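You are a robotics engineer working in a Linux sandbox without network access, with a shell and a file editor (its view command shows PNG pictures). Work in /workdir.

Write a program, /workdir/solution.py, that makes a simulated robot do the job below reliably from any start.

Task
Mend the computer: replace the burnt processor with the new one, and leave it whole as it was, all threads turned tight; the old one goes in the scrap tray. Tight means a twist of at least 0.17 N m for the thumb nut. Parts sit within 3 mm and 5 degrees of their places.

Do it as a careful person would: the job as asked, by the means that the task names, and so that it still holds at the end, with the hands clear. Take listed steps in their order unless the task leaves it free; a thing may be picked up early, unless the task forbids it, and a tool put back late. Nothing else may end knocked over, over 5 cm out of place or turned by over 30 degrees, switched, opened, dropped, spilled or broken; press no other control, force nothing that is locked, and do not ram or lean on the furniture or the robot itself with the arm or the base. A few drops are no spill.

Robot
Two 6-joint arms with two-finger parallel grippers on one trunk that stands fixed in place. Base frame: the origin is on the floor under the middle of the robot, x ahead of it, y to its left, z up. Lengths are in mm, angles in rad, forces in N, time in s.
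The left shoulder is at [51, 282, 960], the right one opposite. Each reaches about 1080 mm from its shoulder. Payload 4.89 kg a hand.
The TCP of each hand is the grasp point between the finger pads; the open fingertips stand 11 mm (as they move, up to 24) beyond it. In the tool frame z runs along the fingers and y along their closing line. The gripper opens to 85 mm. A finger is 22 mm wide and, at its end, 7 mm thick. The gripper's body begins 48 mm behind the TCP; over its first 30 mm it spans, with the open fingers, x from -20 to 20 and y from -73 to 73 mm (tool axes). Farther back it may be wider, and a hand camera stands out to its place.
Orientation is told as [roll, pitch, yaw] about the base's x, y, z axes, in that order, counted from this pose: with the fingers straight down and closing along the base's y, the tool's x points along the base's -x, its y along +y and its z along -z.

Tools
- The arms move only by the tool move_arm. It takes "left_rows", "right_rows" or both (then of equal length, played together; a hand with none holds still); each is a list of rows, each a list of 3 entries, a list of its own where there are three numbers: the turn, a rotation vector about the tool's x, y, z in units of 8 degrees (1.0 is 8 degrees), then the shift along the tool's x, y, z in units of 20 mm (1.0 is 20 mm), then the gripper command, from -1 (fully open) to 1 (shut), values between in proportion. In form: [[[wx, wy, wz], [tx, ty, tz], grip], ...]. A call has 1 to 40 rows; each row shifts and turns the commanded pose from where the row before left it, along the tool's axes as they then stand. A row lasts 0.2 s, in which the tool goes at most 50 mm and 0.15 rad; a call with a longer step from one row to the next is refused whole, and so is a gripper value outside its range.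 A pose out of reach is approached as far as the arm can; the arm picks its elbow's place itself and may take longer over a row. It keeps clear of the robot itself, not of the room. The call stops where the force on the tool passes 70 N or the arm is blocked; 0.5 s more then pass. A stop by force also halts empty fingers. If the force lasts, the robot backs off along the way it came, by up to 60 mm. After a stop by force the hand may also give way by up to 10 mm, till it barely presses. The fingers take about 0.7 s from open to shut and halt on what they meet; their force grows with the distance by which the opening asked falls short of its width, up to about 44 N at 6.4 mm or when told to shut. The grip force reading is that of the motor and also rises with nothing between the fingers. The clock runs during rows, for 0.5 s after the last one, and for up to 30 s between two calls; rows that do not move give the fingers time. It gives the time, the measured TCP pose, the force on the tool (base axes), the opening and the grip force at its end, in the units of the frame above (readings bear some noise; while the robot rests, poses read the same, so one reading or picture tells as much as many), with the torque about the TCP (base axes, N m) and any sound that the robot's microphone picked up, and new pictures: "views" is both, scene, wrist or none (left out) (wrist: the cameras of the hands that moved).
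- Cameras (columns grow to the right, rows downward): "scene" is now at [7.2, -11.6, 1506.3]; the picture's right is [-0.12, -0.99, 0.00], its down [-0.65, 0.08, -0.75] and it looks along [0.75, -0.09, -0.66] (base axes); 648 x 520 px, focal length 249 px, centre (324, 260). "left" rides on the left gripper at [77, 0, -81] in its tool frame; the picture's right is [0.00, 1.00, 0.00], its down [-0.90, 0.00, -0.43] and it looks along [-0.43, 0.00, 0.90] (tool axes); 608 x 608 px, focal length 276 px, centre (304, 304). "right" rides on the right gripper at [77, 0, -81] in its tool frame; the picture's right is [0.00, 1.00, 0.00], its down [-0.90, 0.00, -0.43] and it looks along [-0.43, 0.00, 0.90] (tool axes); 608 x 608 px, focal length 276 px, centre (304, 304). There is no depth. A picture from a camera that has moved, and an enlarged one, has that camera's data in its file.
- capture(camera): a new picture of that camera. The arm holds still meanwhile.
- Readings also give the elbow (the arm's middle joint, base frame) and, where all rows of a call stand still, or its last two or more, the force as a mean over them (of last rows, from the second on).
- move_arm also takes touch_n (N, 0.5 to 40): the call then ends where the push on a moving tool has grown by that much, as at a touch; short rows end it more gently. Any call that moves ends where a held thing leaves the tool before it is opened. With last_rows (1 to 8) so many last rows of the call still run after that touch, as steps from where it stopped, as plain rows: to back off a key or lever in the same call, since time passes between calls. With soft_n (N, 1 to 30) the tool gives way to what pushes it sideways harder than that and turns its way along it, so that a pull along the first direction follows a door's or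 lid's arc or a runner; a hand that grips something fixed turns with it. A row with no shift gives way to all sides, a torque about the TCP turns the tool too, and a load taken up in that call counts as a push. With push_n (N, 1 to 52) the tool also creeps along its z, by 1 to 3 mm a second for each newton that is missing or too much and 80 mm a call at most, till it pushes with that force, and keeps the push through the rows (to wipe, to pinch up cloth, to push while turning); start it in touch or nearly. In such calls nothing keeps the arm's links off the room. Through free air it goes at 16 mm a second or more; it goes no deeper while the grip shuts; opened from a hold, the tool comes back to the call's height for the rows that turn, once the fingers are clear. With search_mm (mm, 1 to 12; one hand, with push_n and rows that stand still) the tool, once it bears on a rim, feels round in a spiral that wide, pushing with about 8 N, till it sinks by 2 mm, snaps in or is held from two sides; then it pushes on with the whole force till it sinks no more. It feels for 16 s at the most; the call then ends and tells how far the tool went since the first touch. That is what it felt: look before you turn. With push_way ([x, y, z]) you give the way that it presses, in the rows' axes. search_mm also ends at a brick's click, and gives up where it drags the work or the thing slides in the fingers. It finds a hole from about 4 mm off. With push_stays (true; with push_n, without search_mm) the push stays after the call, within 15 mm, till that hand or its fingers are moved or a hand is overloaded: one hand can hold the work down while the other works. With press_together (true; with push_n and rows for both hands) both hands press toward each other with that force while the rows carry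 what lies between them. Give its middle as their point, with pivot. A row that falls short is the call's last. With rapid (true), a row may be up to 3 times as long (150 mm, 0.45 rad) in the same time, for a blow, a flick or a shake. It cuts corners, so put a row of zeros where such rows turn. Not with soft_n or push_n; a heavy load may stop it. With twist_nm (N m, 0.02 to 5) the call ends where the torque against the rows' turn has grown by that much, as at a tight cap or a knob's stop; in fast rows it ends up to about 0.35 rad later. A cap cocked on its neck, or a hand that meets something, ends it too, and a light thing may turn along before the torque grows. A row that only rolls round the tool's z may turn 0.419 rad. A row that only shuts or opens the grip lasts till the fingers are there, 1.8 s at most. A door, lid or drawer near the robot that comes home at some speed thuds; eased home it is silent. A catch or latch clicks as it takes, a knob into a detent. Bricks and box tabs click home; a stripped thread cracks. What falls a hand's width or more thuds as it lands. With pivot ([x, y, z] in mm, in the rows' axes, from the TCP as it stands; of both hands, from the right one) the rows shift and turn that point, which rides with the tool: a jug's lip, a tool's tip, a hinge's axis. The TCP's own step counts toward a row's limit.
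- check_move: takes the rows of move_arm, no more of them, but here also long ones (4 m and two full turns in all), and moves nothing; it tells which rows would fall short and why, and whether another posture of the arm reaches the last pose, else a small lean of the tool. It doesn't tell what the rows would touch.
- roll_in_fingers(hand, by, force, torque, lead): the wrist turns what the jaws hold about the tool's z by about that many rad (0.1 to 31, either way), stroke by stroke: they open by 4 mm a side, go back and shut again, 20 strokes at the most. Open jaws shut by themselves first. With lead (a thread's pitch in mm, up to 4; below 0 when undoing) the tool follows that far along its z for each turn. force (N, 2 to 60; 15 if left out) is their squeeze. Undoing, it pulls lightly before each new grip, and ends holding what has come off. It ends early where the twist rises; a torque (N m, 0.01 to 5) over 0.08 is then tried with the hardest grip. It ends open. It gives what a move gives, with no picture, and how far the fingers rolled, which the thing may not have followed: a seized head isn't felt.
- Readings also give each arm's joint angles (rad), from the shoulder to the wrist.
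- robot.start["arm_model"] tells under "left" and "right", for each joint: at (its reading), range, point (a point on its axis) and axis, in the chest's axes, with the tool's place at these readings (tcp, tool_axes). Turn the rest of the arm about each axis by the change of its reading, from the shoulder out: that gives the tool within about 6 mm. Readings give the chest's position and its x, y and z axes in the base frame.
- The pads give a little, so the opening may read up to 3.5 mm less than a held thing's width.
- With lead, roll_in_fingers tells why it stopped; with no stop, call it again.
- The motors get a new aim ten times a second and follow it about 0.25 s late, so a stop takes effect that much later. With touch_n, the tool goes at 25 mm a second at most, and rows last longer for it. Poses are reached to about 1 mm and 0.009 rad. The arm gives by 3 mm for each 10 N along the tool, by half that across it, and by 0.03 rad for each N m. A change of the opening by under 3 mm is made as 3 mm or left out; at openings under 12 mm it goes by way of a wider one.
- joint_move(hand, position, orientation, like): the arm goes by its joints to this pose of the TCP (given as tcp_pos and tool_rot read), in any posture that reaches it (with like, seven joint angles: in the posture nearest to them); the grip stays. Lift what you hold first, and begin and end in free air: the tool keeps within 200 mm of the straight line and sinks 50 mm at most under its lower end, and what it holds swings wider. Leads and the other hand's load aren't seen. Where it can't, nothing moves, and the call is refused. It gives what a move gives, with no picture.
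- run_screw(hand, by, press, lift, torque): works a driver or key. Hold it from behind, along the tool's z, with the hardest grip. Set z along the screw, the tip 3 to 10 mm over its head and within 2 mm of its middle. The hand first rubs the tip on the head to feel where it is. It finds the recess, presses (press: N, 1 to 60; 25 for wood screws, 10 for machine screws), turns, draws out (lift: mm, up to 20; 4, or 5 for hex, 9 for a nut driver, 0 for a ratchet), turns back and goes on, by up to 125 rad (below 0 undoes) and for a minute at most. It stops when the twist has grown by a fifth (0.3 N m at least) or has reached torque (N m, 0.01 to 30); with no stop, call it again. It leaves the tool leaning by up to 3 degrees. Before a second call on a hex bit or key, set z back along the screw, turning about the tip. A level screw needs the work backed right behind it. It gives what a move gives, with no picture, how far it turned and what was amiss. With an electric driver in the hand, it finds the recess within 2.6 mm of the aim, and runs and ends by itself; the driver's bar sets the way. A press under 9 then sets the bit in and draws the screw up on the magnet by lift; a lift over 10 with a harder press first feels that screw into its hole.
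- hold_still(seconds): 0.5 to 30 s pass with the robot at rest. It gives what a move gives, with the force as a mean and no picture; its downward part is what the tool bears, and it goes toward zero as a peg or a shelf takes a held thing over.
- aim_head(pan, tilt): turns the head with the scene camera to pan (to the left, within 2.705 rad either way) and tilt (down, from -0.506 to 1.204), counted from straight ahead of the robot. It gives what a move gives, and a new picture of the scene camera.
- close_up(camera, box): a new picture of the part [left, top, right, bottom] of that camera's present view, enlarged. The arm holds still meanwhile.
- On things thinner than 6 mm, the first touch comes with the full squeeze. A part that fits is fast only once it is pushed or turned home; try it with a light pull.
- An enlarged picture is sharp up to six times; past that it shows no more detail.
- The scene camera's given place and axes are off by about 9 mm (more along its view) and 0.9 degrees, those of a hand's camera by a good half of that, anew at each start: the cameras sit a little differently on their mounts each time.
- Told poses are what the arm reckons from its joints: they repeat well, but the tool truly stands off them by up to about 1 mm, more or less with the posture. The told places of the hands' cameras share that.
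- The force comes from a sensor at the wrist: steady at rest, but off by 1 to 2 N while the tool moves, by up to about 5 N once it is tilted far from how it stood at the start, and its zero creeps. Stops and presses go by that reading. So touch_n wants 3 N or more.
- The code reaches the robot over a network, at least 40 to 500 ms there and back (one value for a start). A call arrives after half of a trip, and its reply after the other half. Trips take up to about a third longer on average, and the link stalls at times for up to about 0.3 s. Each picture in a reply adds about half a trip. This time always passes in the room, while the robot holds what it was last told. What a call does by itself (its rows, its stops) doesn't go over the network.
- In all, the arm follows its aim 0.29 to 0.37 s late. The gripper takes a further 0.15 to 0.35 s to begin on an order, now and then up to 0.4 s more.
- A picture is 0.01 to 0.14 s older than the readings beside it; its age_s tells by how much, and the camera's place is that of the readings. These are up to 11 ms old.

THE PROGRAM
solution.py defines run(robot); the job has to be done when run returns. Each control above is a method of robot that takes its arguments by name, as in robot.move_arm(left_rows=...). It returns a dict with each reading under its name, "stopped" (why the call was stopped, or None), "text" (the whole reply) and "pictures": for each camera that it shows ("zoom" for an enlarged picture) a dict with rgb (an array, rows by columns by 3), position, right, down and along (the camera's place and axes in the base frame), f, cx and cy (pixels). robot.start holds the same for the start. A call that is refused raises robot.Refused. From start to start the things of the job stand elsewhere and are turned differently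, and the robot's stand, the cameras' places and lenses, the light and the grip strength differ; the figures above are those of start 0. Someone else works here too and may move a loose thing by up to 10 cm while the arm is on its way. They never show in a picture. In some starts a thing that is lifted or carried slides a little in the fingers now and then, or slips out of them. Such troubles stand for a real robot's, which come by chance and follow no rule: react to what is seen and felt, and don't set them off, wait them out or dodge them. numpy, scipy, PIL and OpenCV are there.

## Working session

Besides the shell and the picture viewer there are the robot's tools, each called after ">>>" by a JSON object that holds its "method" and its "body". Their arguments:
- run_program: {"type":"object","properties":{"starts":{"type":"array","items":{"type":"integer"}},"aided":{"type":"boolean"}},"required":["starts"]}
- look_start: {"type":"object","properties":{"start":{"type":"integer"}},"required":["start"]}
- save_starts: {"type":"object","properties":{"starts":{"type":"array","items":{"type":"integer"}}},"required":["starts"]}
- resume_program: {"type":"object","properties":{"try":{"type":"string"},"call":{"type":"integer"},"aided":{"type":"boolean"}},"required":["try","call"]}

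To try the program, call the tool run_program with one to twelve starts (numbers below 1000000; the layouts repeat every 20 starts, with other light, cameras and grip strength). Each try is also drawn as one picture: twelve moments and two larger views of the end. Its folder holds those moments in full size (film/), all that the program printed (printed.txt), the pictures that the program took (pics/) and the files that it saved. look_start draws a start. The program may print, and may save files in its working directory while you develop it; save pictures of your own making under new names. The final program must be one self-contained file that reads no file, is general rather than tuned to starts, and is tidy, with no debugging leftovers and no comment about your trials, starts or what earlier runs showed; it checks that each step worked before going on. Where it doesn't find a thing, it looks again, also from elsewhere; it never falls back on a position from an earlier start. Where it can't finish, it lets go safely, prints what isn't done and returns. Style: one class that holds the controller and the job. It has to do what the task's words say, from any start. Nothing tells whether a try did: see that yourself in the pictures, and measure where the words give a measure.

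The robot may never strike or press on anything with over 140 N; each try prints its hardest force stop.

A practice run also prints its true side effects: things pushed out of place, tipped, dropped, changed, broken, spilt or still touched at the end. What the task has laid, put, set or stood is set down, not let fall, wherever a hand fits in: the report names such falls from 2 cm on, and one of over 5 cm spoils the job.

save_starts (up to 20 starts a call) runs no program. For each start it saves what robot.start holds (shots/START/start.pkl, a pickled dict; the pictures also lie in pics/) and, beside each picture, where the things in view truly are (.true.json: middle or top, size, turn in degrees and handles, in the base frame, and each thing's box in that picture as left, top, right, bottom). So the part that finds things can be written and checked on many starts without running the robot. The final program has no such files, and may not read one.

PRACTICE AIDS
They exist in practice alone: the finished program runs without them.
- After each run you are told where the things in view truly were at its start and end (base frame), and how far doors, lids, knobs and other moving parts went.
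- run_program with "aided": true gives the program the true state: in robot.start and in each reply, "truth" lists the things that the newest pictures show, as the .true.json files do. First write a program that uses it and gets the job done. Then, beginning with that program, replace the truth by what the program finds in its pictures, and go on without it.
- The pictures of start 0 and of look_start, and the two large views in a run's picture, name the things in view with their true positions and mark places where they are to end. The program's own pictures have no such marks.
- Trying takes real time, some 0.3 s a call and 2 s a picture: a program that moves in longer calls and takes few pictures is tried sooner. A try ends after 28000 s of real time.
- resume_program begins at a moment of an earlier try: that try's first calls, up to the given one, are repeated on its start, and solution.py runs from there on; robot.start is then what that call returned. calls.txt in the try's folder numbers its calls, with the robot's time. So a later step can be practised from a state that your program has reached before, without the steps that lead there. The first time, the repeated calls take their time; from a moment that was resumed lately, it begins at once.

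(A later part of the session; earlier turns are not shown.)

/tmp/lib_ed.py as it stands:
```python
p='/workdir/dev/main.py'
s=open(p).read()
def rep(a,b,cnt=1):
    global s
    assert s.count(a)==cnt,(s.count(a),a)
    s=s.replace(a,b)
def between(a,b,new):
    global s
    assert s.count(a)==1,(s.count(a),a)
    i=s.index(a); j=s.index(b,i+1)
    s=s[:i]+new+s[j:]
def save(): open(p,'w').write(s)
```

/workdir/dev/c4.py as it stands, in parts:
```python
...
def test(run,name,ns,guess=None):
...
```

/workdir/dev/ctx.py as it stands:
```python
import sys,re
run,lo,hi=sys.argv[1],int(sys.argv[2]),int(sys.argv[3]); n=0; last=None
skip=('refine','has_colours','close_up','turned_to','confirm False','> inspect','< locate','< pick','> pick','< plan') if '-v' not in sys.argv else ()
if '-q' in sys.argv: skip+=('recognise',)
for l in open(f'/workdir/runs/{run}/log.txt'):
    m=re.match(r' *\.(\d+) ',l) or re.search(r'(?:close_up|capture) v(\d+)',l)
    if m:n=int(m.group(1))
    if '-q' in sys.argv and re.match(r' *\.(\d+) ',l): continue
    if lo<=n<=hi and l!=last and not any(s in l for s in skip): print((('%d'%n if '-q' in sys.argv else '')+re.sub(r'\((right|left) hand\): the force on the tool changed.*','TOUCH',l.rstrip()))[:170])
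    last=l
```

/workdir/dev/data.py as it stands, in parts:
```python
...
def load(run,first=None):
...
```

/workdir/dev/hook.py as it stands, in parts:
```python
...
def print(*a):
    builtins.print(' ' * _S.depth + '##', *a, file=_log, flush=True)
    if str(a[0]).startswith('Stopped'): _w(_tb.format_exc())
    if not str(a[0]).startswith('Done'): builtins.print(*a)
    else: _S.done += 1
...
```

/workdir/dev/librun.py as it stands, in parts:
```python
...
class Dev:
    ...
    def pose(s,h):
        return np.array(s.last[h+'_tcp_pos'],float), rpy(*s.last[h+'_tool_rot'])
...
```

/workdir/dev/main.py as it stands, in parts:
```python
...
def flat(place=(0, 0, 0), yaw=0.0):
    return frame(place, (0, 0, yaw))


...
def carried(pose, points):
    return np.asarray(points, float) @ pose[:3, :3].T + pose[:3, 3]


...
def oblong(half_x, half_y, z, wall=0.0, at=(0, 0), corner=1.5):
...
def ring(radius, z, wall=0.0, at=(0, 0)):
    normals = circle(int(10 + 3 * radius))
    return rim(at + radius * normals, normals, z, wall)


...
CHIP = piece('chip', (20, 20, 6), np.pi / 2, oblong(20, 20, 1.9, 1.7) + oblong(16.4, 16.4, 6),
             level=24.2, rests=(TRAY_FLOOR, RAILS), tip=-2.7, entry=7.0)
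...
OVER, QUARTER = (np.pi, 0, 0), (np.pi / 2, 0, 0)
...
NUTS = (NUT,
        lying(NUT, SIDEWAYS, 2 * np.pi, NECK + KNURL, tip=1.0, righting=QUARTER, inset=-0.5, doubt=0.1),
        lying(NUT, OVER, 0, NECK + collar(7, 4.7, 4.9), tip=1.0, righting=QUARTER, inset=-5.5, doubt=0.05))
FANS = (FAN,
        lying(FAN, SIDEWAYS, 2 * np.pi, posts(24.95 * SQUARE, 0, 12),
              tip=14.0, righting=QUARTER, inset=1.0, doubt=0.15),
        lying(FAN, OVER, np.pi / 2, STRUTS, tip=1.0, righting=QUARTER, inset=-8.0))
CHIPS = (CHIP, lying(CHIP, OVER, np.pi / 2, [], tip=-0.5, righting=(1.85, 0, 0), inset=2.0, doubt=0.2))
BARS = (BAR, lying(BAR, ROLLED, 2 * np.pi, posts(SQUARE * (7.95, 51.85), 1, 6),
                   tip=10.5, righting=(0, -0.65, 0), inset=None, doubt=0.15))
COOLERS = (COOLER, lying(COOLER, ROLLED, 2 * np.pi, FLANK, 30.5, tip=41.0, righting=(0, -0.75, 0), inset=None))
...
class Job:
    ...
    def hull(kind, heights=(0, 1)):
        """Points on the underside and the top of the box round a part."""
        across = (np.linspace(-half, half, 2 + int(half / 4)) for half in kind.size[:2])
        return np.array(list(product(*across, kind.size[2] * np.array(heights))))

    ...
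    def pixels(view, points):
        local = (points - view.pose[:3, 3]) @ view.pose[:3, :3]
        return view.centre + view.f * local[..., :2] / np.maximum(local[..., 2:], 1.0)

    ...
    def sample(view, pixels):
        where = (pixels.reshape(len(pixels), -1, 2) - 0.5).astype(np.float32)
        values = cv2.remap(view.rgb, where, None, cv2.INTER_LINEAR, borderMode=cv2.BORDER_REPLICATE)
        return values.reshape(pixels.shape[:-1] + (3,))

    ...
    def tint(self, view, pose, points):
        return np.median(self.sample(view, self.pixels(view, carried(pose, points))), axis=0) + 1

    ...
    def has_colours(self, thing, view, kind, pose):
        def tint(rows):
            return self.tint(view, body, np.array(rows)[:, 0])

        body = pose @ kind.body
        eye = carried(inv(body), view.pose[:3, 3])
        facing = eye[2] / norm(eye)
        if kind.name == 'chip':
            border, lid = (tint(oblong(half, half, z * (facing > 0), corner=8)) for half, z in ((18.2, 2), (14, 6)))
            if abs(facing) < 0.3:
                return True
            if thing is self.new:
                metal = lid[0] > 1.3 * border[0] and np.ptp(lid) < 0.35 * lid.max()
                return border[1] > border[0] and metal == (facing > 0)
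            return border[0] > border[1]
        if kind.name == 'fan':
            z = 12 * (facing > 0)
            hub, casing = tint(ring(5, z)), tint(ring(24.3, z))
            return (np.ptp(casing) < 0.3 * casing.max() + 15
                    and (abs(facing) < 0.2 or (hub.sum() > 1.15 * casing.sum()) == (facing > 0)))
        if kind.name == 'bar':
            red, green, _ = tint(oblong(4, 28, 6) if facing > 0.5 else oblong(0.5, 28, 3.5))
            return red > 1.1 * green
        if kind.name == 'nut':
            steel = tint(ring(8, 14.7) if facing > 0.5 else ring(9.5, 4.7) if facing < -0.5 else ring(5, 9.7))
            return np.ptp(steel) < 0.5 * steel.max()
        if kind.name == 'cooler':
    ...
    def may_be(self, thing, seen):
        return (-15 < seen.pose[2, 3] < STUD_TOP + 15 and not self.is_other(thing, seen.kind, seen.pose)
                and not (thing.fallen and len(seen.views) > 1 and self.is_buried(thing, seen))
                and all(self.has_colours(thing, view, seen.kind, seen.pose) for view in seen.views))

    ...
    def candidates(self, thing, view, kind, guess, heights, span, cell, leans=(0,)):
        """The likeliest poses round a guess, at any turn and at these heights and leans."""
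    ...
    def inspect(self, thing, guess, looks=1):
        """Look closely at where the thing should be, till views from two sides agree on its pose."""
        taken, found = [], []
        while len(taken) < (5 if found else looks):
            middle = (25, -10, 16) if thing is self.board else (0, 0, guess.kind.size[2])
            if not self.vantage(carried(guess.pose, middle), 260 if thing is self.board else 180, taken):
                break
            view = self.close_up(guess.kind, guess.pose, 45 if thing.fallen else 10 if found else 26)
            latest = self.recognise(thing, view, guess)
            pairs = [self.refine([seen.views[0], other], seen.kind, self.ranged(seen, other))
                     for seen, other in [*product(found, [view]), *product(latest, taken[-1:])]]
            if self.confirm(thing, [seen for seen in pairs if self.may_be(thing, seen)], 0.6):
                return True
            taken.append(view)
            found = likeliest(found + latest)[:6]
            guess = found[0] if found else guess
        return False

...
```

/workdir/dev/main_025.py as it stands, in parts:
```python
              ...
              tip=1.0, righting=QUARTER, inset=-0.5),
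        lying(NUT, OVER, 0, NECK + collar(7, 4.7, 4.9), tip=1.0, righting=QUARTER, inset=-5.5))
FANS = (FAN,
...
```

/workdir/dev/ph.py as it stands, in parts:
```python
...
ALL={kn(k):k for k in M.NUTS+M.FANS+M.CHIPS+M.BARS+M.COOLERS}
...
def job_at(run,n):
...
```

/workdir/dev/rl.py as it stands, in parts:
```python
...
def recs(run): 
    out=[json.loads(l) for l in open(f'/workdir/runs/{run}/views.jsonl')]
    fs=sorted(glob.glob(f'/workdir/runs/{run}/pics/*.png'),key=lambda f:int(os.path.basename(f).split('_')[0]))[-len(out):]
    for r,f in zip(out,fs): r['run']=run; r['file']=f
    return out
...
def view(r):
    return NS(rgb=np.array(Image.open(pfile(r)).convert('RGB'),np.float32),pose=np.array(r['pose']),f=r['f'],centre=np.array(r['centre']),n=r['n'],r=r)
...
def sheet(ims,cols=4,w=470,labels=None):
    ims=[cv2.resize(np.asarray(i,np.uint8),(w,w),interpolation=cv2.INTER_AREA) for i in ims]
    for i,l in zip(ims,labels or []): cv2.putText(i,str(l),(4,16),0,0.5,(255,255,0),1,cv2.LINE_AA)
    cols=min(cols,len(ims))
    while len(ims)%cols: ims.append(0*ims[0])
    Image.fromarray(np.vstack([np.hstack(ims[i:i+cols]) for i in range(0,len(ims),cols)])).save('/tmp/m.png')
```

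View /tmp/m.png

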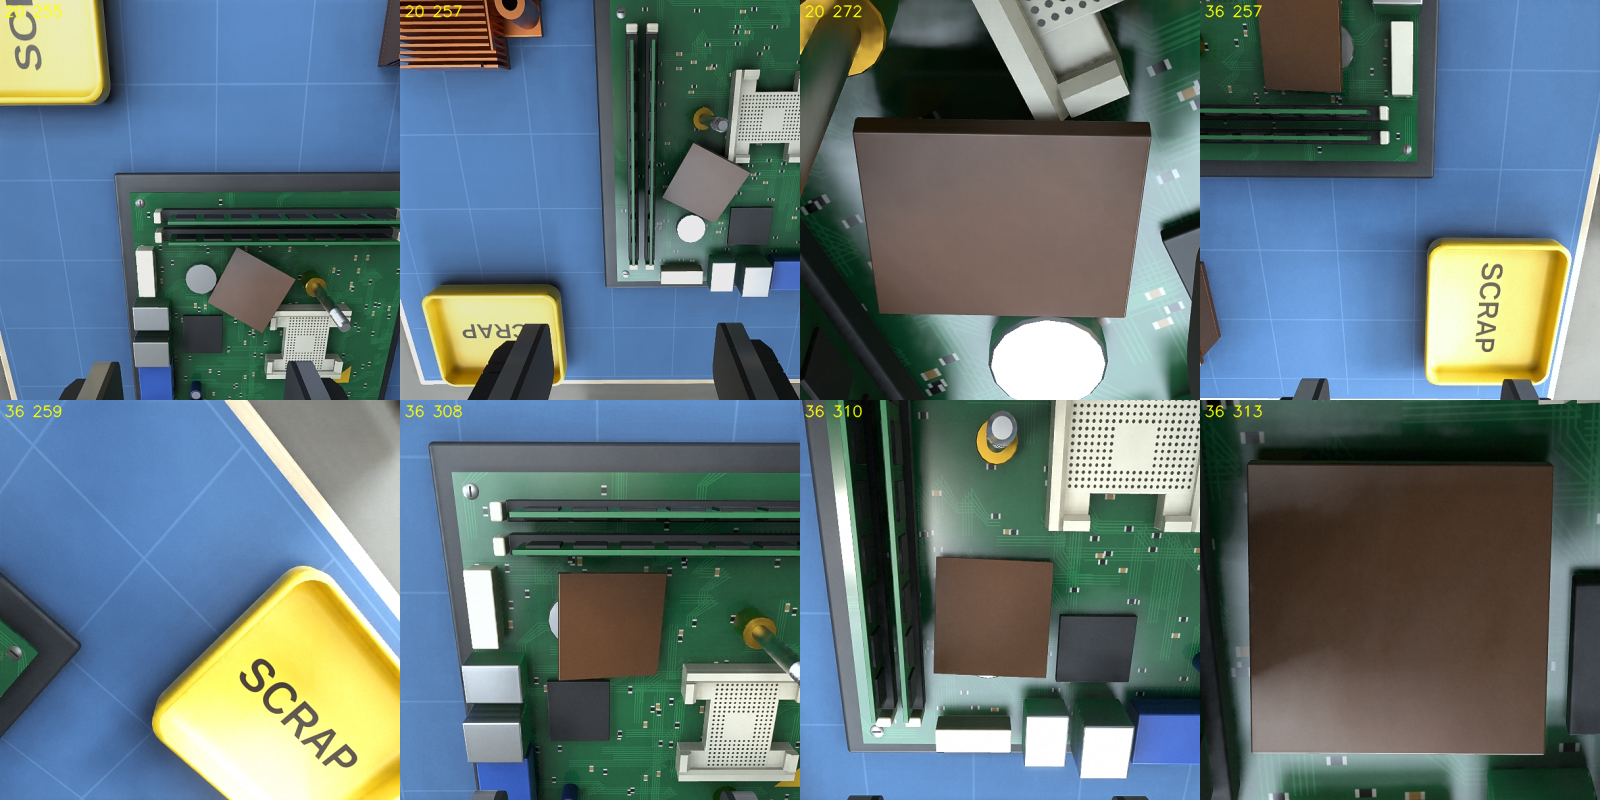

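```bash
cd /workdir; python3 dev/ctx.py 026_start24 160 215 | grep -v "recognise\|capture" | cut -c1-170 | head -50; python3 dev/ctx.py 026_start36 328 361 | grep -v "recognise\|capture\|tray" | cut -c1-170 | grep -A12 "> drag\|y90.0 l0.0,0.0\] None" | head -40; python3 - <<'E'
exec(open('/workdir/dev/rl.py').read())
a=[r for r in recs('026_start26') if 276<r['n']<292][:8]
sheet([np.array(Image.open(r['file']).convert('RGB')) for r in a],4,400,[r['run'][-2:]+' '+str(r['n']) for r in a])
E
```

```text
  .160 t390 l n1  p[805.3, 71.8, 857.9] r[0.004, 0.004, 2.527] F[-0.8, 1.0, 0.4] Tz0.0 o36.0
  .161 t394 l n14  p[805.7, 71.7, 858.0] r[-0.003, 0.002, -3.072] F[-0.3, 0.5, 0.5] Tz-0.01 o36.0
  .162 t395 l n1  p[805.7, 71.8, 858.1] r[-0.003, 0.002, -3.068] F[-0.4, 0.6, 0.7] Tz-0.03 o24.4
  .163 t399 l n14  p[805.1, 71.3, 858.8] r[-0.005, 0.002, 2.531] F[-0.4, 1.3, 2.5] Tz-0.02 o24.4
  .164 t401 l n4 {'touch_n': 6} p[805.0, 71.5, 862.4] r[-0.004, 0.002, 2.526] F[-0.6, 1.0, -0.4] Tz-0.03 o24.4
 < unscrew True
 .165 t403 l n3 {'touch_n': 8.0} p[804.8, 71.4, 874.0] r[-0.004, 0.002, 2.526] F[-0.8, 0.8, -0.5] Tz-0.02 o24.4
> put_aside
 > hover [-130.0 130.0 0.0 y0.0 l0.0,0.0] 17
  .166 t404 l n1  p[805.1, 71.2, 875.0] r[-0.004, 0.002, 2.526] F[-0.6, 1.4, -0.3] Tz-0.01 o24.4
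  ## TEST DROP first nut row 4
  .167 t406 l n4  p[790.3, 89.9, 875.3] r[-0.002, 0.0, 1.995] F[-0.8, 1.0, -0.3] Tz0.0 o34.0
  .168 t407 l n1  p[790.3, 89.8, 875.2] r[-0.002, 0.0, 1.997] F[-0.6, 1.0, 0.0] Tz0.01 o34.0
  !! heard: thud, thud
  .169 t409 l n1  p[790.3, 89.8, 875.2] r[-0.002, 0.0, 1.997] F[-0.5, 1.1, -0.4] Tz0.0 o0.0
  ## The first nut has slipped out of the fingers.
  .170 t411 l n1  p[790.3, 89.8, 875.2] r[-0.002, 0.0, 1.997] F[-0.8, 1.1, -0.3] Tz0.01 o36.0
 < hover False
< put_aside False
> locate first nut
  .171 t412 l n2  p[789.9, 89.7, 895.1] r[-0.002, 0.0, 1.997] F[-0.3, 1.2, -0.4] Tz-0.02 o36.0
  .172 t414 l n4  p[790.3, 116.6, 959.6] r[-0.003, 0.002, 1.571] F[-0.9, 1.1, -0.4] Tz-0.02 o36.0
  .174 t424 l n23  p[802.2, 61.1, 928.9] r[-0.005, 0.0, -1.576] F[-0.6, 1.3, 0.8] Tz0.0 o36.0
  .176 t434 l n13  p[813.6, 62.2, 900.1] r[-0.092, -0.18, 0.005] F[-1.4, 2.3, 0.0] Tz-0.01 o36.0
  .178 t445 l n13  p[805.7, 80.1, 894.7] r[0.002, -0.002, 1.567] F[-1.0, 1.1, 0.4] Tz0.01 o36.0
  .180 t457 l n29  p[786.5, 34.6, 895.9] r[-0.004, -0.003, -2.361] F[-1.0, 1.6, 0.5] Tz0.0 o36.0
 < inspect False nut[-74.4 60.2 96.9 y114.5 l0.1,-0.1]TRUE[-130.4 -155.0 0..15 y264 t0]
 ## Looking for the first nut.
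 > search first nut gen 2.00 (0)
  .182 t464 l n6  p[790.5, 94.6, 957.9] r[0.004, -0.005, -1.572] F[-1.0, 1.3, 0.0] Tz-0.01 o36.0
  .184 t468 l n3  p[827.7, 52.4, 953.4] r[0.177, -0.089, -1.581] F[-1.3, 2.2, 0.2] Tz-0.02 o36.0
  .186 t471 l n5  p[715.0, 34.5, 958.4] r[0.007, -0.004, -1.573] F[-0.3, 1.5, 0.0] Tz0.01 o36.0
   .188 t479 l n23  p[732.1, -81.3, 882.6] r[0.009, 0.001, 1.571] F[-0.4, 1.1, 0.4] Tz0.01 o36.0
   .190 t485 l n3  p[724.2, -52.9, 947.2] r[0.0, 0.003, 1.569] F[-0.6, 0.4, 0.6] Tz-0.02 o36.0
   .192 t496 l n19  p[539.9, 430.0, 1029.6] r[-0.009, -0.003, -0.002] F[-0.6, 0.7, 0.5] Tz0.01 o36.0
   .193 t500 r n14  p[725.0, -106.4, 947.6] r[-0.002, 0.0, -1.576] F[0.4, -0.1, 0.1] Tz0.0 o36.0
   .195 t508 r n13  p[743.4, -127.8, 882.4] r[0.084, -0.182, -0.012] F[0.1, 0.5, 0.1] Tz0.0 o36.0
   .197 t516 r n2  p[760.2, -119.6, 878.9] r[0.005, -0.003, -0.007] F[-0.1, 0.3, 0.3] Tz0.0 o36.0
  < inspect False nut[-74.4 60.2 96.9 y114.5 l0.1,-0.1]TRUE[-130.4 -155.0 0..15 y264 t0]
  .199 t525 r n15  p[541.0, -431.6, 1029.1] r[0.002, -0.002, 0.002] F[0.6, 0.5, -0.7] Tz-0.01 o36.0
  .200 t530 l n15  p[861.4, 179.3, 956.7] r[0.002, 0.002, 0.0] F[-0.7, 1.4, 0.9] Tz0.0 o36.0
  .202 t533 l n6  p[710.7, 179.6, 958.2] r[0.0, -0.002, 0.0] F[0.0, 1.4, 0.6] Tz-0.01 o36.0
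  .204 t538 l n12  p[540.7, 429.2, 1030.3] r[0.0, 0.0, 0.0] F[-0.4, 0.6, 0.5] Tz-0.01 o36.0
  .205 t543 r n17  p[858.7, -118.6, 958.5] r[-0.001, 0.002, 0.002] F[0.3, 0.0, 0.1] Tz-0.02 o36.0
  .207 t546 r n6  p[710.7, -121.4, 958.3] r[0.0, -0.002, 0.002] F[0.8, 0.1, 0.2] Tz-0.01 o36.0
   .209 t551 r n12  p[796.4, -5.3, 910.5] r[0.002, 0.0, -1.565] F[0.2, -0.4, -0.2] Tz0.01 o36.0
   .211 t560 r n19  p[541.0, -431.8, 1027.6] r[0.005, -0.003, 0.004] F[0.6, 0.3, 0.3] Tz-0.01 o36.0
   .212 t565 l n17  p[789.1, 59.6, 958.4] r[0.002, -0.005, 1.569] F[-0.7, 0.7, 0.3] Tz0.0 o36.0
   .214 t572 l n13  p[796.3, 41.2, 965.6] r[-0.096, -0.18, 0.009] F[-0.8, 2.4, 0.7] Tz-0.04 o36.0
 > grip burnt processor right [0.0 0.0 22.1 y90.0 l0.0,0.0] None
  .329 t773 r n3  p[804.9, -163.0, 856.9] r[0.246, 0.037, -1.606] F[1.1, -0.4, 0.0] Tz0.02 o50.8
  .330 t776 r n9 {'touch_n': 6} p[804.7, -163.0, 825.0] r[0.241, 0.036, -1.606] F[1.3, -0.2, 1.8] Tz0.02 o50.8 row 9 TOUCH
 < grip False
  .331 t777 r n2  p[804.7, -162.8, 856.8] r[0.246, 0.037, -1.606] F[0.5, -0.2, 0.1] Tz0.0 o50.8
  .332 t779 r n8  p[914.2, -336.8, 870.0] r[0.007, 0.003, -1.571] F[0.1, -0.4, 0.1] Tz0.02 o50.8
  .334 t786 r n23  p[914.2, -281.9, 870.5] r[0.002, -0.002, 1.574] F[0.3, -0.2, 0.1] Tz0.0 o50.8
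> locate burnt processor
  .336 t789 r n7  p[808.4, -136.1, 876.0] r[0.0, 0.0, 1.573] F[0.2, -0.2, 0.3] Tz0.01 o50.8
  .338 t800 r n12  p[836.0, -161.9, 869.3] r[0.0, 0.002, -0.002] F[0.0, 0.0, 0.3] Tz0.0 o50.8
  < confirm True chip_over[-3.9 -42.4 20.8 y177.7 l-1.4,-14.5]TRUE[-5.4 -43.0 15..31 y178 t166]
 < inspect True chip_over[-3.9 -42.4 20.8 y177.7 l-1.4,-14.5]TRUE[-5.4 -43.0 15..31 y178 t166]
 > grip burnt processor right [-3.4 0.0 23.5 y180.0 l-0.0,-8.6] None
--
> drag burnt processor
 .354 t846 r n1  p[836.2, -161.1, 870.2] r[0.003, 0.005, 0.004] F[-0.4, -0.1, 0.2] Tz0.0 o0.0
 .355 t849 r n12  p[809.0, -162.0, 832.4] r[0.005, 0.002, 1.571] F[0.5, -0.2, 0.3] Tz0.0 o0.0
 .356 t851 r n3 {'touch_n': 6} p[808.9, -162.3, 818.9] r[0.005, 0.002, 1.569] F[0.2, 0.1, 0.4] Tz0.0 o0.0
  .357 t854 r n13 {'touch_n': 4.0} p[808.5, -162.1, 799.5] r[0.005, 0.002, 1.569] F[-0.5, -0.2, 2.3] Tz0.01 o0.0 row 11 TOUCH
  .358 t855 r n5 {'touch_n': 4.0} p[808.5, -162.0, 799.4] r[0.005, 0.002, 1.569] F[-0.2, -0.3, 2.4] Tz0.0 o0.0 row 3 TOUCH
 < lower 10.81 at [-5.7 -42.0 50.2 y89.9 l-0.1,0.2] goal [-4.6 -42.3 39.4 y90.0 l0.0,0.0]
 .359 t858 r n11 {'touch_n': 8} p[796.5, -140.5, 799.3] r[0.005, 0.002, 1.569] F[0.4, -0.3, 0.6] Tz-0.01 o0.0
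 .360 t860 r n2  p[797.0, -140.7, 828.9] r[0.005, 0.002, 1.569] F[-0.2, -0.1, 0.1] Tz0.0 o0.0
 .361 t862 r n1  p[796.7, -140.6, 829.0] r[0.005, 0.002, 1.569] F[-0.2, 0.0, 0.1] Tz0.01 o85.2
< drag None
> locate burnt processor
```

View /tmp/m.png

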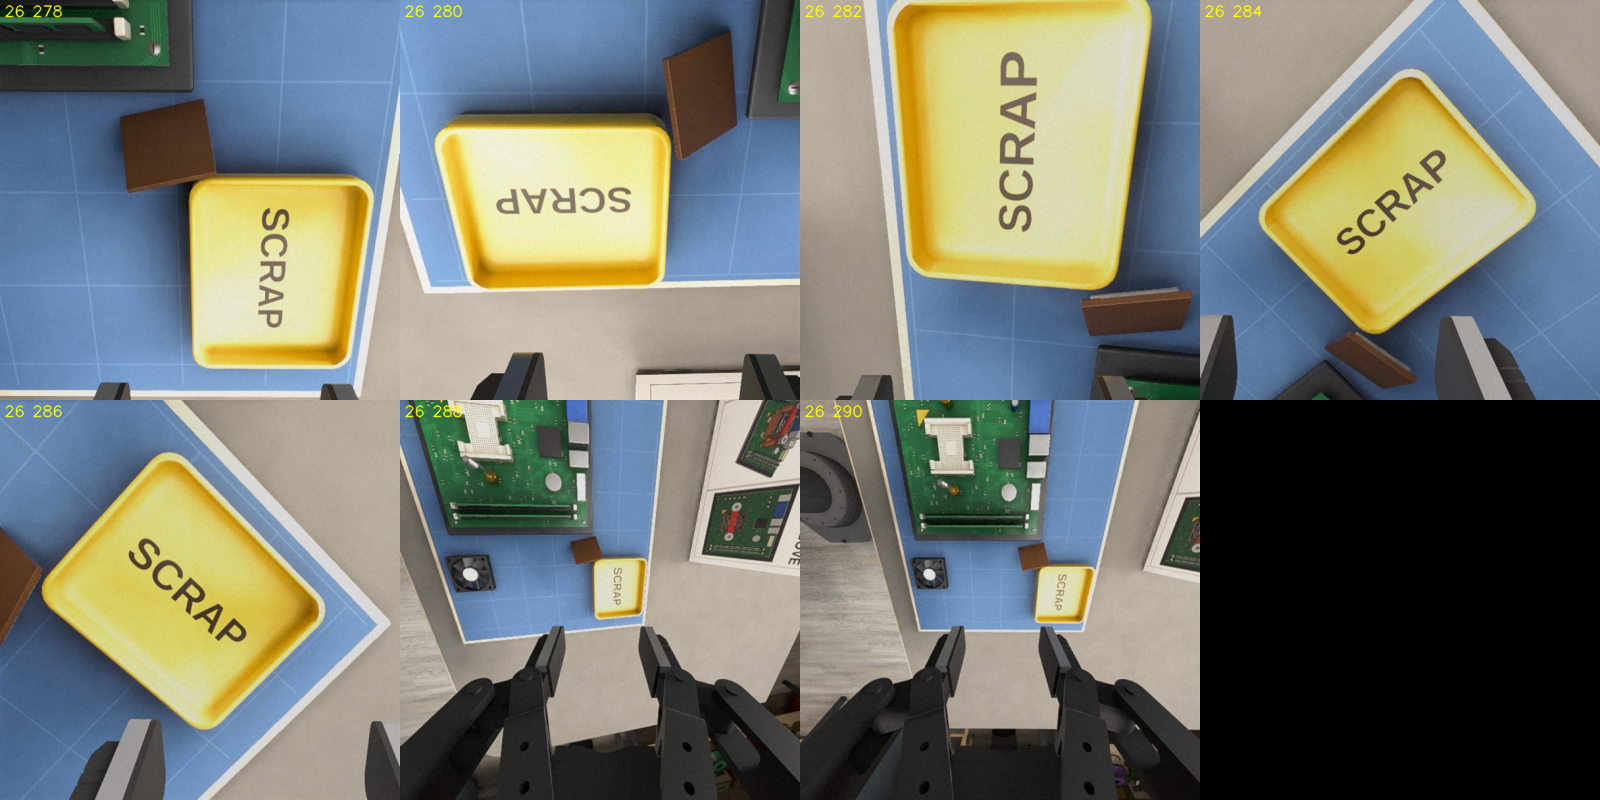

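```bash
cd /workdir; python3 dev/ph.py > /tmp/ph.txt; cat > /tmp/cs.py <<'E'
exec(open('/workdir/dev/ph.py').read().split("if __name__=='__main__':\n    S")[0])
S=pickle.load(open('/tmp/ph.pkl','rb')); RR={}
rows=[]
for s in S:
    if not s['kind'].startswith('chip'): continue
    R=RR.setdefault(s['run'],None) or {r['n']:r for r in recs(s['run'])}; RR[s['run']]=R
    k=ALL[s['kind']]; body=s['pose']@k.body
    for n in s['views']:
        v=view(R[n]); eye=M.carried(inv(body),v.pose[:3,3]); facing=eye[2]/norm(eye)
        def cols(rows): return J.sample(v,J.pixels(v,M.carried(body,np.array(rows)[:,0])))+1
        up=facing>0
        b=cols(M.oblong(18.2,18.2,2*up)); l=cols(M.oblong(14,14,6*up)); c=cols(M.ring(3,6*up)); m=cols(M.ring(9,6*up))
        al=np.r_[b,l,c,m]; ch=al/al.sum(1,keepdims=True); 
        rows.append((s['name'][:3],s['ok'],up,s['run'],n,round(facing,2),s['support'],np.median(b,0),np.median(l,0),np.median(c,0),
           np.percentile(b[:,0]/b[:,1],(25,50,75)),np.percentile(abs(np.log(al.sum(1)/np.median(al.sum(1)))),85),np.percentile(norm(ch-np.median(ch,0),axis=1),85)))
pickle.dump(rows,open('/tmp/cs.pkl','wb'))
for name in ('bur','new'):
  for up in (True,False):
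    for ok in (True,False):
        g=[r for r in rows if r[:3]==(name,ok,up)]
        if not g: continue
        q=lambda x:np.percentile(x,(0,5,50,95,100)).round(2)
        print(name,'up' if up else 'over',ok,len(g),'\n  facing',q([abs(r[5]) for r in g]),'sup',q([r[6] for r in g]),'\n  r/g p25',q([r[10][0] for r in g]),'p50',q([r[10][1] for r in g]),'p75',q([r[10][2] for r in g]),
          '\n  lid/border',q([r[8].sum()/r[7].sum() for r in g]),'centre/lid',q([r[9].sum()/r[8].sum() for r in g]),'\n  bright spread',q([r[11] for r in g]),'chroma spread',q([r[12] for r in g]),'\n  (g-b)/r border',q([(r[7][1]-r[7][2])/r[7][0] for r in g]), 'lid b/border b',q([r[8][2]/r[7][2] for r in g]))
E
python3 /tmp/cs.py
```

```text
bur up True 176 
  facing [0.78 0.81 0.96 0.97 1.  ] sup [0.85 0.88 0.98 1.   1.  ] 
  r/g p25 [0.99 1.06 1.21 1.39 1.44] p50 [1.02 1.1  1.25 1.45 1.51] p75 [1.04 1.12 1.3  1.51 1.55] 
  lid/border [1.42 1.72 2.37 3.12 3.58] centre/lid [0.05 0.07 0.22 0.69 0.89] 
  bright spread [0.28 0.38 0.74 0.99 1.09] chroma spread [0.02 0.03 0.09 0.15 0.18] 
  (g-b)/r border [-0.    0.05  0.14  0.22  0.23] lid b/border b [1.58 1.88 2.89 4.37 5.32]
bur up False 27 
  facing [0.07 0.13 0.97 0.98 1.  ] sup [0.62 0.63 0.7  0.95 1.  ] 
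  r/g p25 [0.41 0.92 1.03 1.08 1.14] p50 [0.52 1.02 1.05 1.1  1.2 ] p75 [0.89 1.04 1.06 1.11 1.22] 
  lid/border [0.61 0.61 1.01 1.8  2.22] centre/lid [0.32 0.73 1.09 1.56 1.73] 
  bright spread [0.3  0.37 0.87 1.39 1.44] chroma spread [0.02 0.02 0.07 0.19 0.19] 
  (g-b)/r border [0.02 0.09 0.11 0.15 0.76] lid b/border b [0.58 0.65 1.01 1.78 2.54]
bur over True 86 
  facing [0.78 0.81 0.96 1.   1.  ] sup [0.61 0.67 0.8  1.   1.  ] 
  r/g p25 [0.95 1.06 1.25 1.38 1.41] p50 [1.04 1.07 1.29 1.49 1.51] p75 [1.07 1.09 1.31 1.54 1.55] 
  lid/border [0.98 1.   1.02 1.06 1.94] centre/lid [0.35 0.97 1.02 1.1  1.28] 
  bright spread [0.03 0.04 0.12 0.35 0.72] chroma spread [0.01 0.01 0.02 0.05 0.07] 
  (g-b)/r border [-0.    0.01  0.13  0.21  0.23] lid b/border b [0.95 0.98 1.02 1.08 1.97]
bur over False 33 
  facing [0.05 0.07 0.97 0.98 0.99] sup [0.61 0.62 0.75 0.79 0.8 ] 
  r/g p25 [0.4  0.78 1.61 2.6  2.73] p50 [0.44 0.92 2.18 4.4  4.75] p75 [0.95 0.99 3.38 6.44 7.85] 
  lid/border [0.95 0.99 2.12 4.89 5.6 ] centre/lid [0.19 0.2  0.46 1.17 1.27] 
  bright spread [0.13 0.17 1.24 1.8  1.82] chroma spread [0.01 0.03 0.27 0.33 0.35] 
  (g-b)/r border [-0.41  0.05  0.24  0.58  0.62] lid b/border b [ 0.83  0.96  2.86 26.5  38.94]
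new up True 222 
  facing [0.78 0.84 0.96 0.97 0.99] sup [0.77 0.84 0.91 0.99 1.  ] 
  r/g p25 [0.48 0.51 0.63 0.8  0.83] p50 [0.5  0.53 0.69 0.86 1.  ] p75 [0.53 0.56 0.78 1.   1.04] 
  lid/border [1.45 1.79 2.18 2.78 3.04] centre/lid [0.85 0.96 0.99 1.05 1.27] 
  bright spread [0.5  0.61 0.88 1.1  1.19] chroma spread [0.05 0.06 0.11 0.16 0.19] 
  (g-b)/r border [0.14 0.21 0.44 0.73 0.91] lid b/border b [1.75 1.91 2.46 3.18 3.44]
```

```bash
cd /workdir; python3 - <<'E'
exec(open('/tmp/lib_ed.py').read())
between("        if kind.name == 'chip':\n            border, lid","        if kind.name == 'fan':",'''        if kind.name == 'chip':
            border, lid, middle = (tint(oblong(half, half, z * (facing > 0), corner=0.4 * half))
                                   for half, z in ((18.2, 2), (14, 6), (3, 6)))
            if facing < 0:
                face = self.sample(view, self.pixels(view, carried(body, 0.9 * self.hull(CHIP, [0]))))
                plain = np.ptp(np.log(np.percentile(face.sum(1) + 3, (8, 92)))) < 0.7
            elif thing is self.new:
                plain = lid[0] > 1.3 * border[0] and np.ptp(lid) < 0.35 * lid.max()
            else:
                plain = lid.sum() > max(1.2 * border.sum(), middle.sum())
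            return plain and abs(facing) > 0.25 and (border[1] > border[0]) == (thing is self.new)
'''.replace('plain','alike'))
rep("tip=1.0, righting=QUARTER, inset=-0.5, doubt=0.1)","tip=1.0, righting=QUARTER, inset=-0.5, doubt=0.07)")
rep("inset=-5.5, doubt=0.05)","inset=-5.5)")
rep("inset=1.0, doubt=0.15)","inset=1.0, doubt=0.12)")
rep("inset=2.0, doubt=0.2)","inset=2.0, doubt=0.12)")
rep("inset=None, doubt=0.15)","inset=None, doubt=0.12)")
rep("if self.may_be(thing, seen)], 0.6):","if self.may_be(thing, seen)], 0.6 + 0.06 * thing.fallen):")
save()
E
cat > /tmp/rk.py <<'E'
exec(open('/workdir/dev/c4.py').read().split("if __name__=='__main__':\n    test")[0])
j=job_at('026_start26',278); th=j.burnt; th.fallen=True
for n in (278,280,282):
    r=rec('026_start26',n); v=view(r); g=M.flat((73.1,-158.1,48),-1.3); k=M.CHIPS[1]
    om=j.match
    def mm(*a):
        res=om(*a); seen=[]
        for i,(s,p) in enumerate(res):
            if sum(norm((p-o)[:2,3])<10 for o in seen)<1:
                seen.append(p); print('  ',i,round(float(s),2),tw(p).round(0),j.has_colours(th,v,k,p))
                if len(seen)>7: break
        return res
    j.match=mm
    print(n); j.candidates(th,v,k,g,np.arange(-7,95,12)[1::2],40,1.5,(0.3,0.6)); j.match=om
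E
python3 /tmp/rk.py
```

```text
278
   0 0.73 [  46. -124.    5.   34.    5.  -81.] True
   10 0.61 [  90. -144.   77.   34.    1.  -88.] True
   27 0.57 [  80. -157.   53.  -11.   13.  -95.] True
   36 0.56 [  80. -185.   53.   12.   12.  -88.] False
   63 0.54 [ 112. -155.    5.   34.    1.  -88.] True
   67 0.53 [  73. -165.    5.   -1.   34.  -88.] True
   83 0.52 [ 105. -196.   29.  -22.   26.  -95.] True
   84 0.52 [  83. -196.   29.  -17.   -0.  -88.] True
280
   0 0.83 [  65. -176.   29.    3.   34.  -95.] True
   2 0.81 [  55. -178.   53.   -1.   34.  -88.] True
   6 0.79 [  63. -192.   29.   -1.   34.  -88.] True
   7 0.79 [  75. -192.    5.   -1.   34.  -88.] True
   14 0.74 [  46. -187.   77.   -1.   34.  -88.] False
   26 0.67 [  73. -203.    5.    7.   34. -102.] True
   32 0.65 [  48. -126.    5.  -33.   -9.  -74.] False
   41 0.64 [  45. -175.   77.    7.   34. -102.] False
282
   0 0.79 [  43. -125.    5.  -33.   -9.  -74.] False
   3 0.72 [  54. -137.   29.  -34.   -5.  -81.] False
   5 0.71 [ 105. -125.    5.  -34.   -1.  -88.] False
   7 0.7 [  99. -137.   29.  -34.    3.  -95.] False
   9 0.69 [  92. -125.    5.  -34.    3.  -95.] False
   10 0.69 [  39. -139.   29.  -34.   -5.  -81.] False
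   12 0.67 [ 114. -137.   29.  -34.    3.  -95.] False
   13 0.67 [  44. -151.   53.  -33.   -9.  -74.] False
```

```bash
cd /workdir; python3 - <<'E'
import pickle,numpy as np
rows=pickle.load(open('/tmp/cs.pkl','rb'))
for ok in (True,False):
    x=[(2*r[7][1]-r[7][2]-r[7][0])/r[7][0] for r in rows if r[0]=='bur' and r[1]==ok]
    print(ok,np.percentile(x,(0,5,50,90,95,100)).round(2))
exec(open('/tmp/lib_ed.py').read())
rep("            return alike and abs(facing) > 0.25 and (border[1] > border[0]) == (thing is self.new)\n",
"""            red, green, blue = border
            coloured = green > red if thing is self.new else red > green and 1.14 * red + blue > 2 * green
            return alike and coloured and abs(facing) > 0.25
""")
save()
E
cat > /tmp/t5.py <<'E'
exec(open('/workdir/dev/c4.py').read().split("if __name__=='__main__':\n    test")[0])
test('026_start26','burnt',(278,280,282,284,286))
test('026_start26','burnt',(316,318))
test('026_start26','burnt',(420,422))
test('026_start36','burnt',(257,259))
test('025_start20','burnt',(252,254,256,258,261))
test('025_start20','burnt',(272,274))
test('025_start32','burnt',(273,275,277,279))
test('025_start27','burnt',(260,263))
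test('025_start27','first nut',(496,499))
test('025_start30','first nut',(582,584))
E
python3 /tmp/t5.py | cut -c1-250
```

```text
True [-0.15 -0.13 -0.07 -0.03 -0.01  0.09]
False [-0.61 -0.56  0.05  0.22  0.37  1.72]
   rec 278 6s [('chip_over', [47.0, -126.0, 13.0, -26.0, 19.0, -85.0], 0.67), ('chip_over', [47.0, -126.0, 13.0, -26.0, 19.0, -85.0], 0.67), ('chip_over', [47.0, -126.0, 6.0, 32.0, 9.0, -80.0], 0.66)]
   rec 280 4s [('chip_over', [49.0, -129.0, 9.0, -40.0, -7.0, -78.0], 0.86)]
026_start26 burnt (278, 280, 282, 284, 286) True chip_over [  48.69 -129.74   11.71  -40.68   -6.77  -78.45]
   rec 316 5s []
   rec 318 5s []
026_start26 burnt (316, 318) False chip [  73.08 -158.13   48.75    0.01   -0.32  -75.  ]
   rec 420 4s []
   rec 422 5s []
026_start26 burnt (420, 422) False chip [-53.23   4.28  16.     0.     0.    88.39]
   rec 257 3s []
   rec 259 4s []
026_start36 burnt (257, 259) False chip [  47.32 -125.91   63.08   -0.21   -0.32  -59.64]
   rec 252 4s [('chip', [-26.0, -67.0, 6.0, 23.0, 9.0, -4.0], 0.64)]
   rec 254 5s []
   rec 256 5s []
   rec 258 6s []
   rec 261 6s []
025_start20 burnt (252, 254, 256, 258, 261) False chip [  7.48 -78.98  62.88   0.08  -0.23 -37.37]
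   rec 272 6s [('chip', [-112.0, -168.0, 0.0, 0.0, 0.0, 0.0], 0.63)]
   rec 274 4s [('chip', [-114.0, -175.0, 70.0, 0.0, 0.0, -0.0], 0.84)]
025_start20 burnt (272, 274) False chip [  7.48 -78.98  62.88   0.08  -0.23 -37.37]
   rec 273 6s []
   rec 275 5s []
   rec 277 4s []
   rec 279 4s []
025_start32 burnt (273, 275, 277, 279) False chip [  87.51 -174.04   48.01   -0.02   -0.    -82.24]
   rec 260 1s [('chip', [-24.0, -9.0, 18.0, -5.0, 16.0, 7.0], 0.91)]
   rec 263 1s [('chip', [-24.0, -7.0, 16.0, 0.0, 0.0, 2.0], 0.77), ('chip', [-25.0, -7.0, 21.0, 0.0, 20.0, 5.0], 0.98)]
025_start27 burnt (260, 263) True chip [-25.46  -7.72  22.58  -2.25  20.61   5.53]
   rec 496 3s [('nut', [-115.0, -169.0, -5.0, 21.0, 5.0, 135.0], 0.62), ('nut_side', [-110.0, -169.0, -4.0, 5.0, -6.0, 135.0], 0.81), ('nut_side', [-110.0, -170.0, -4.0, 5.0, -6.0, 134.0], 0.81), ('nut_side', [-114.0, -166.0, -5.0, 17.0, 7.0, 136.0],
   rec 499 3s []
025_start27 first nut (496, 499) True nut_side [-111.13 -169.59    0.36    4.87   -5.28  134.64]
   rec 582 3s [('nut_side', [-116.0, 150.0, 0.0, 0.0, 0.0, -90.0], 0.7), ('nut_over', [-116.0, 150.0, 0.0, 0.0, 0.0, -90.0], 0.6), ('nut_side', [-116.0, 150.0, 0.0, 0.0, 0.0, -90.0], 0.7)]
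   rec 584 1s [('nut_side', [-116.0, 150.0, 0.0, 0.0, 0.0, -90.0], 0.89), ('nut_side', [-116.0, 150.0, 0.0, 0.0, 0.0, -90.0], 0.89)]
025_start30 first nut (582, 584) True nut_side [-116.26  150.02    0.      0.      0.    -90.74]
```

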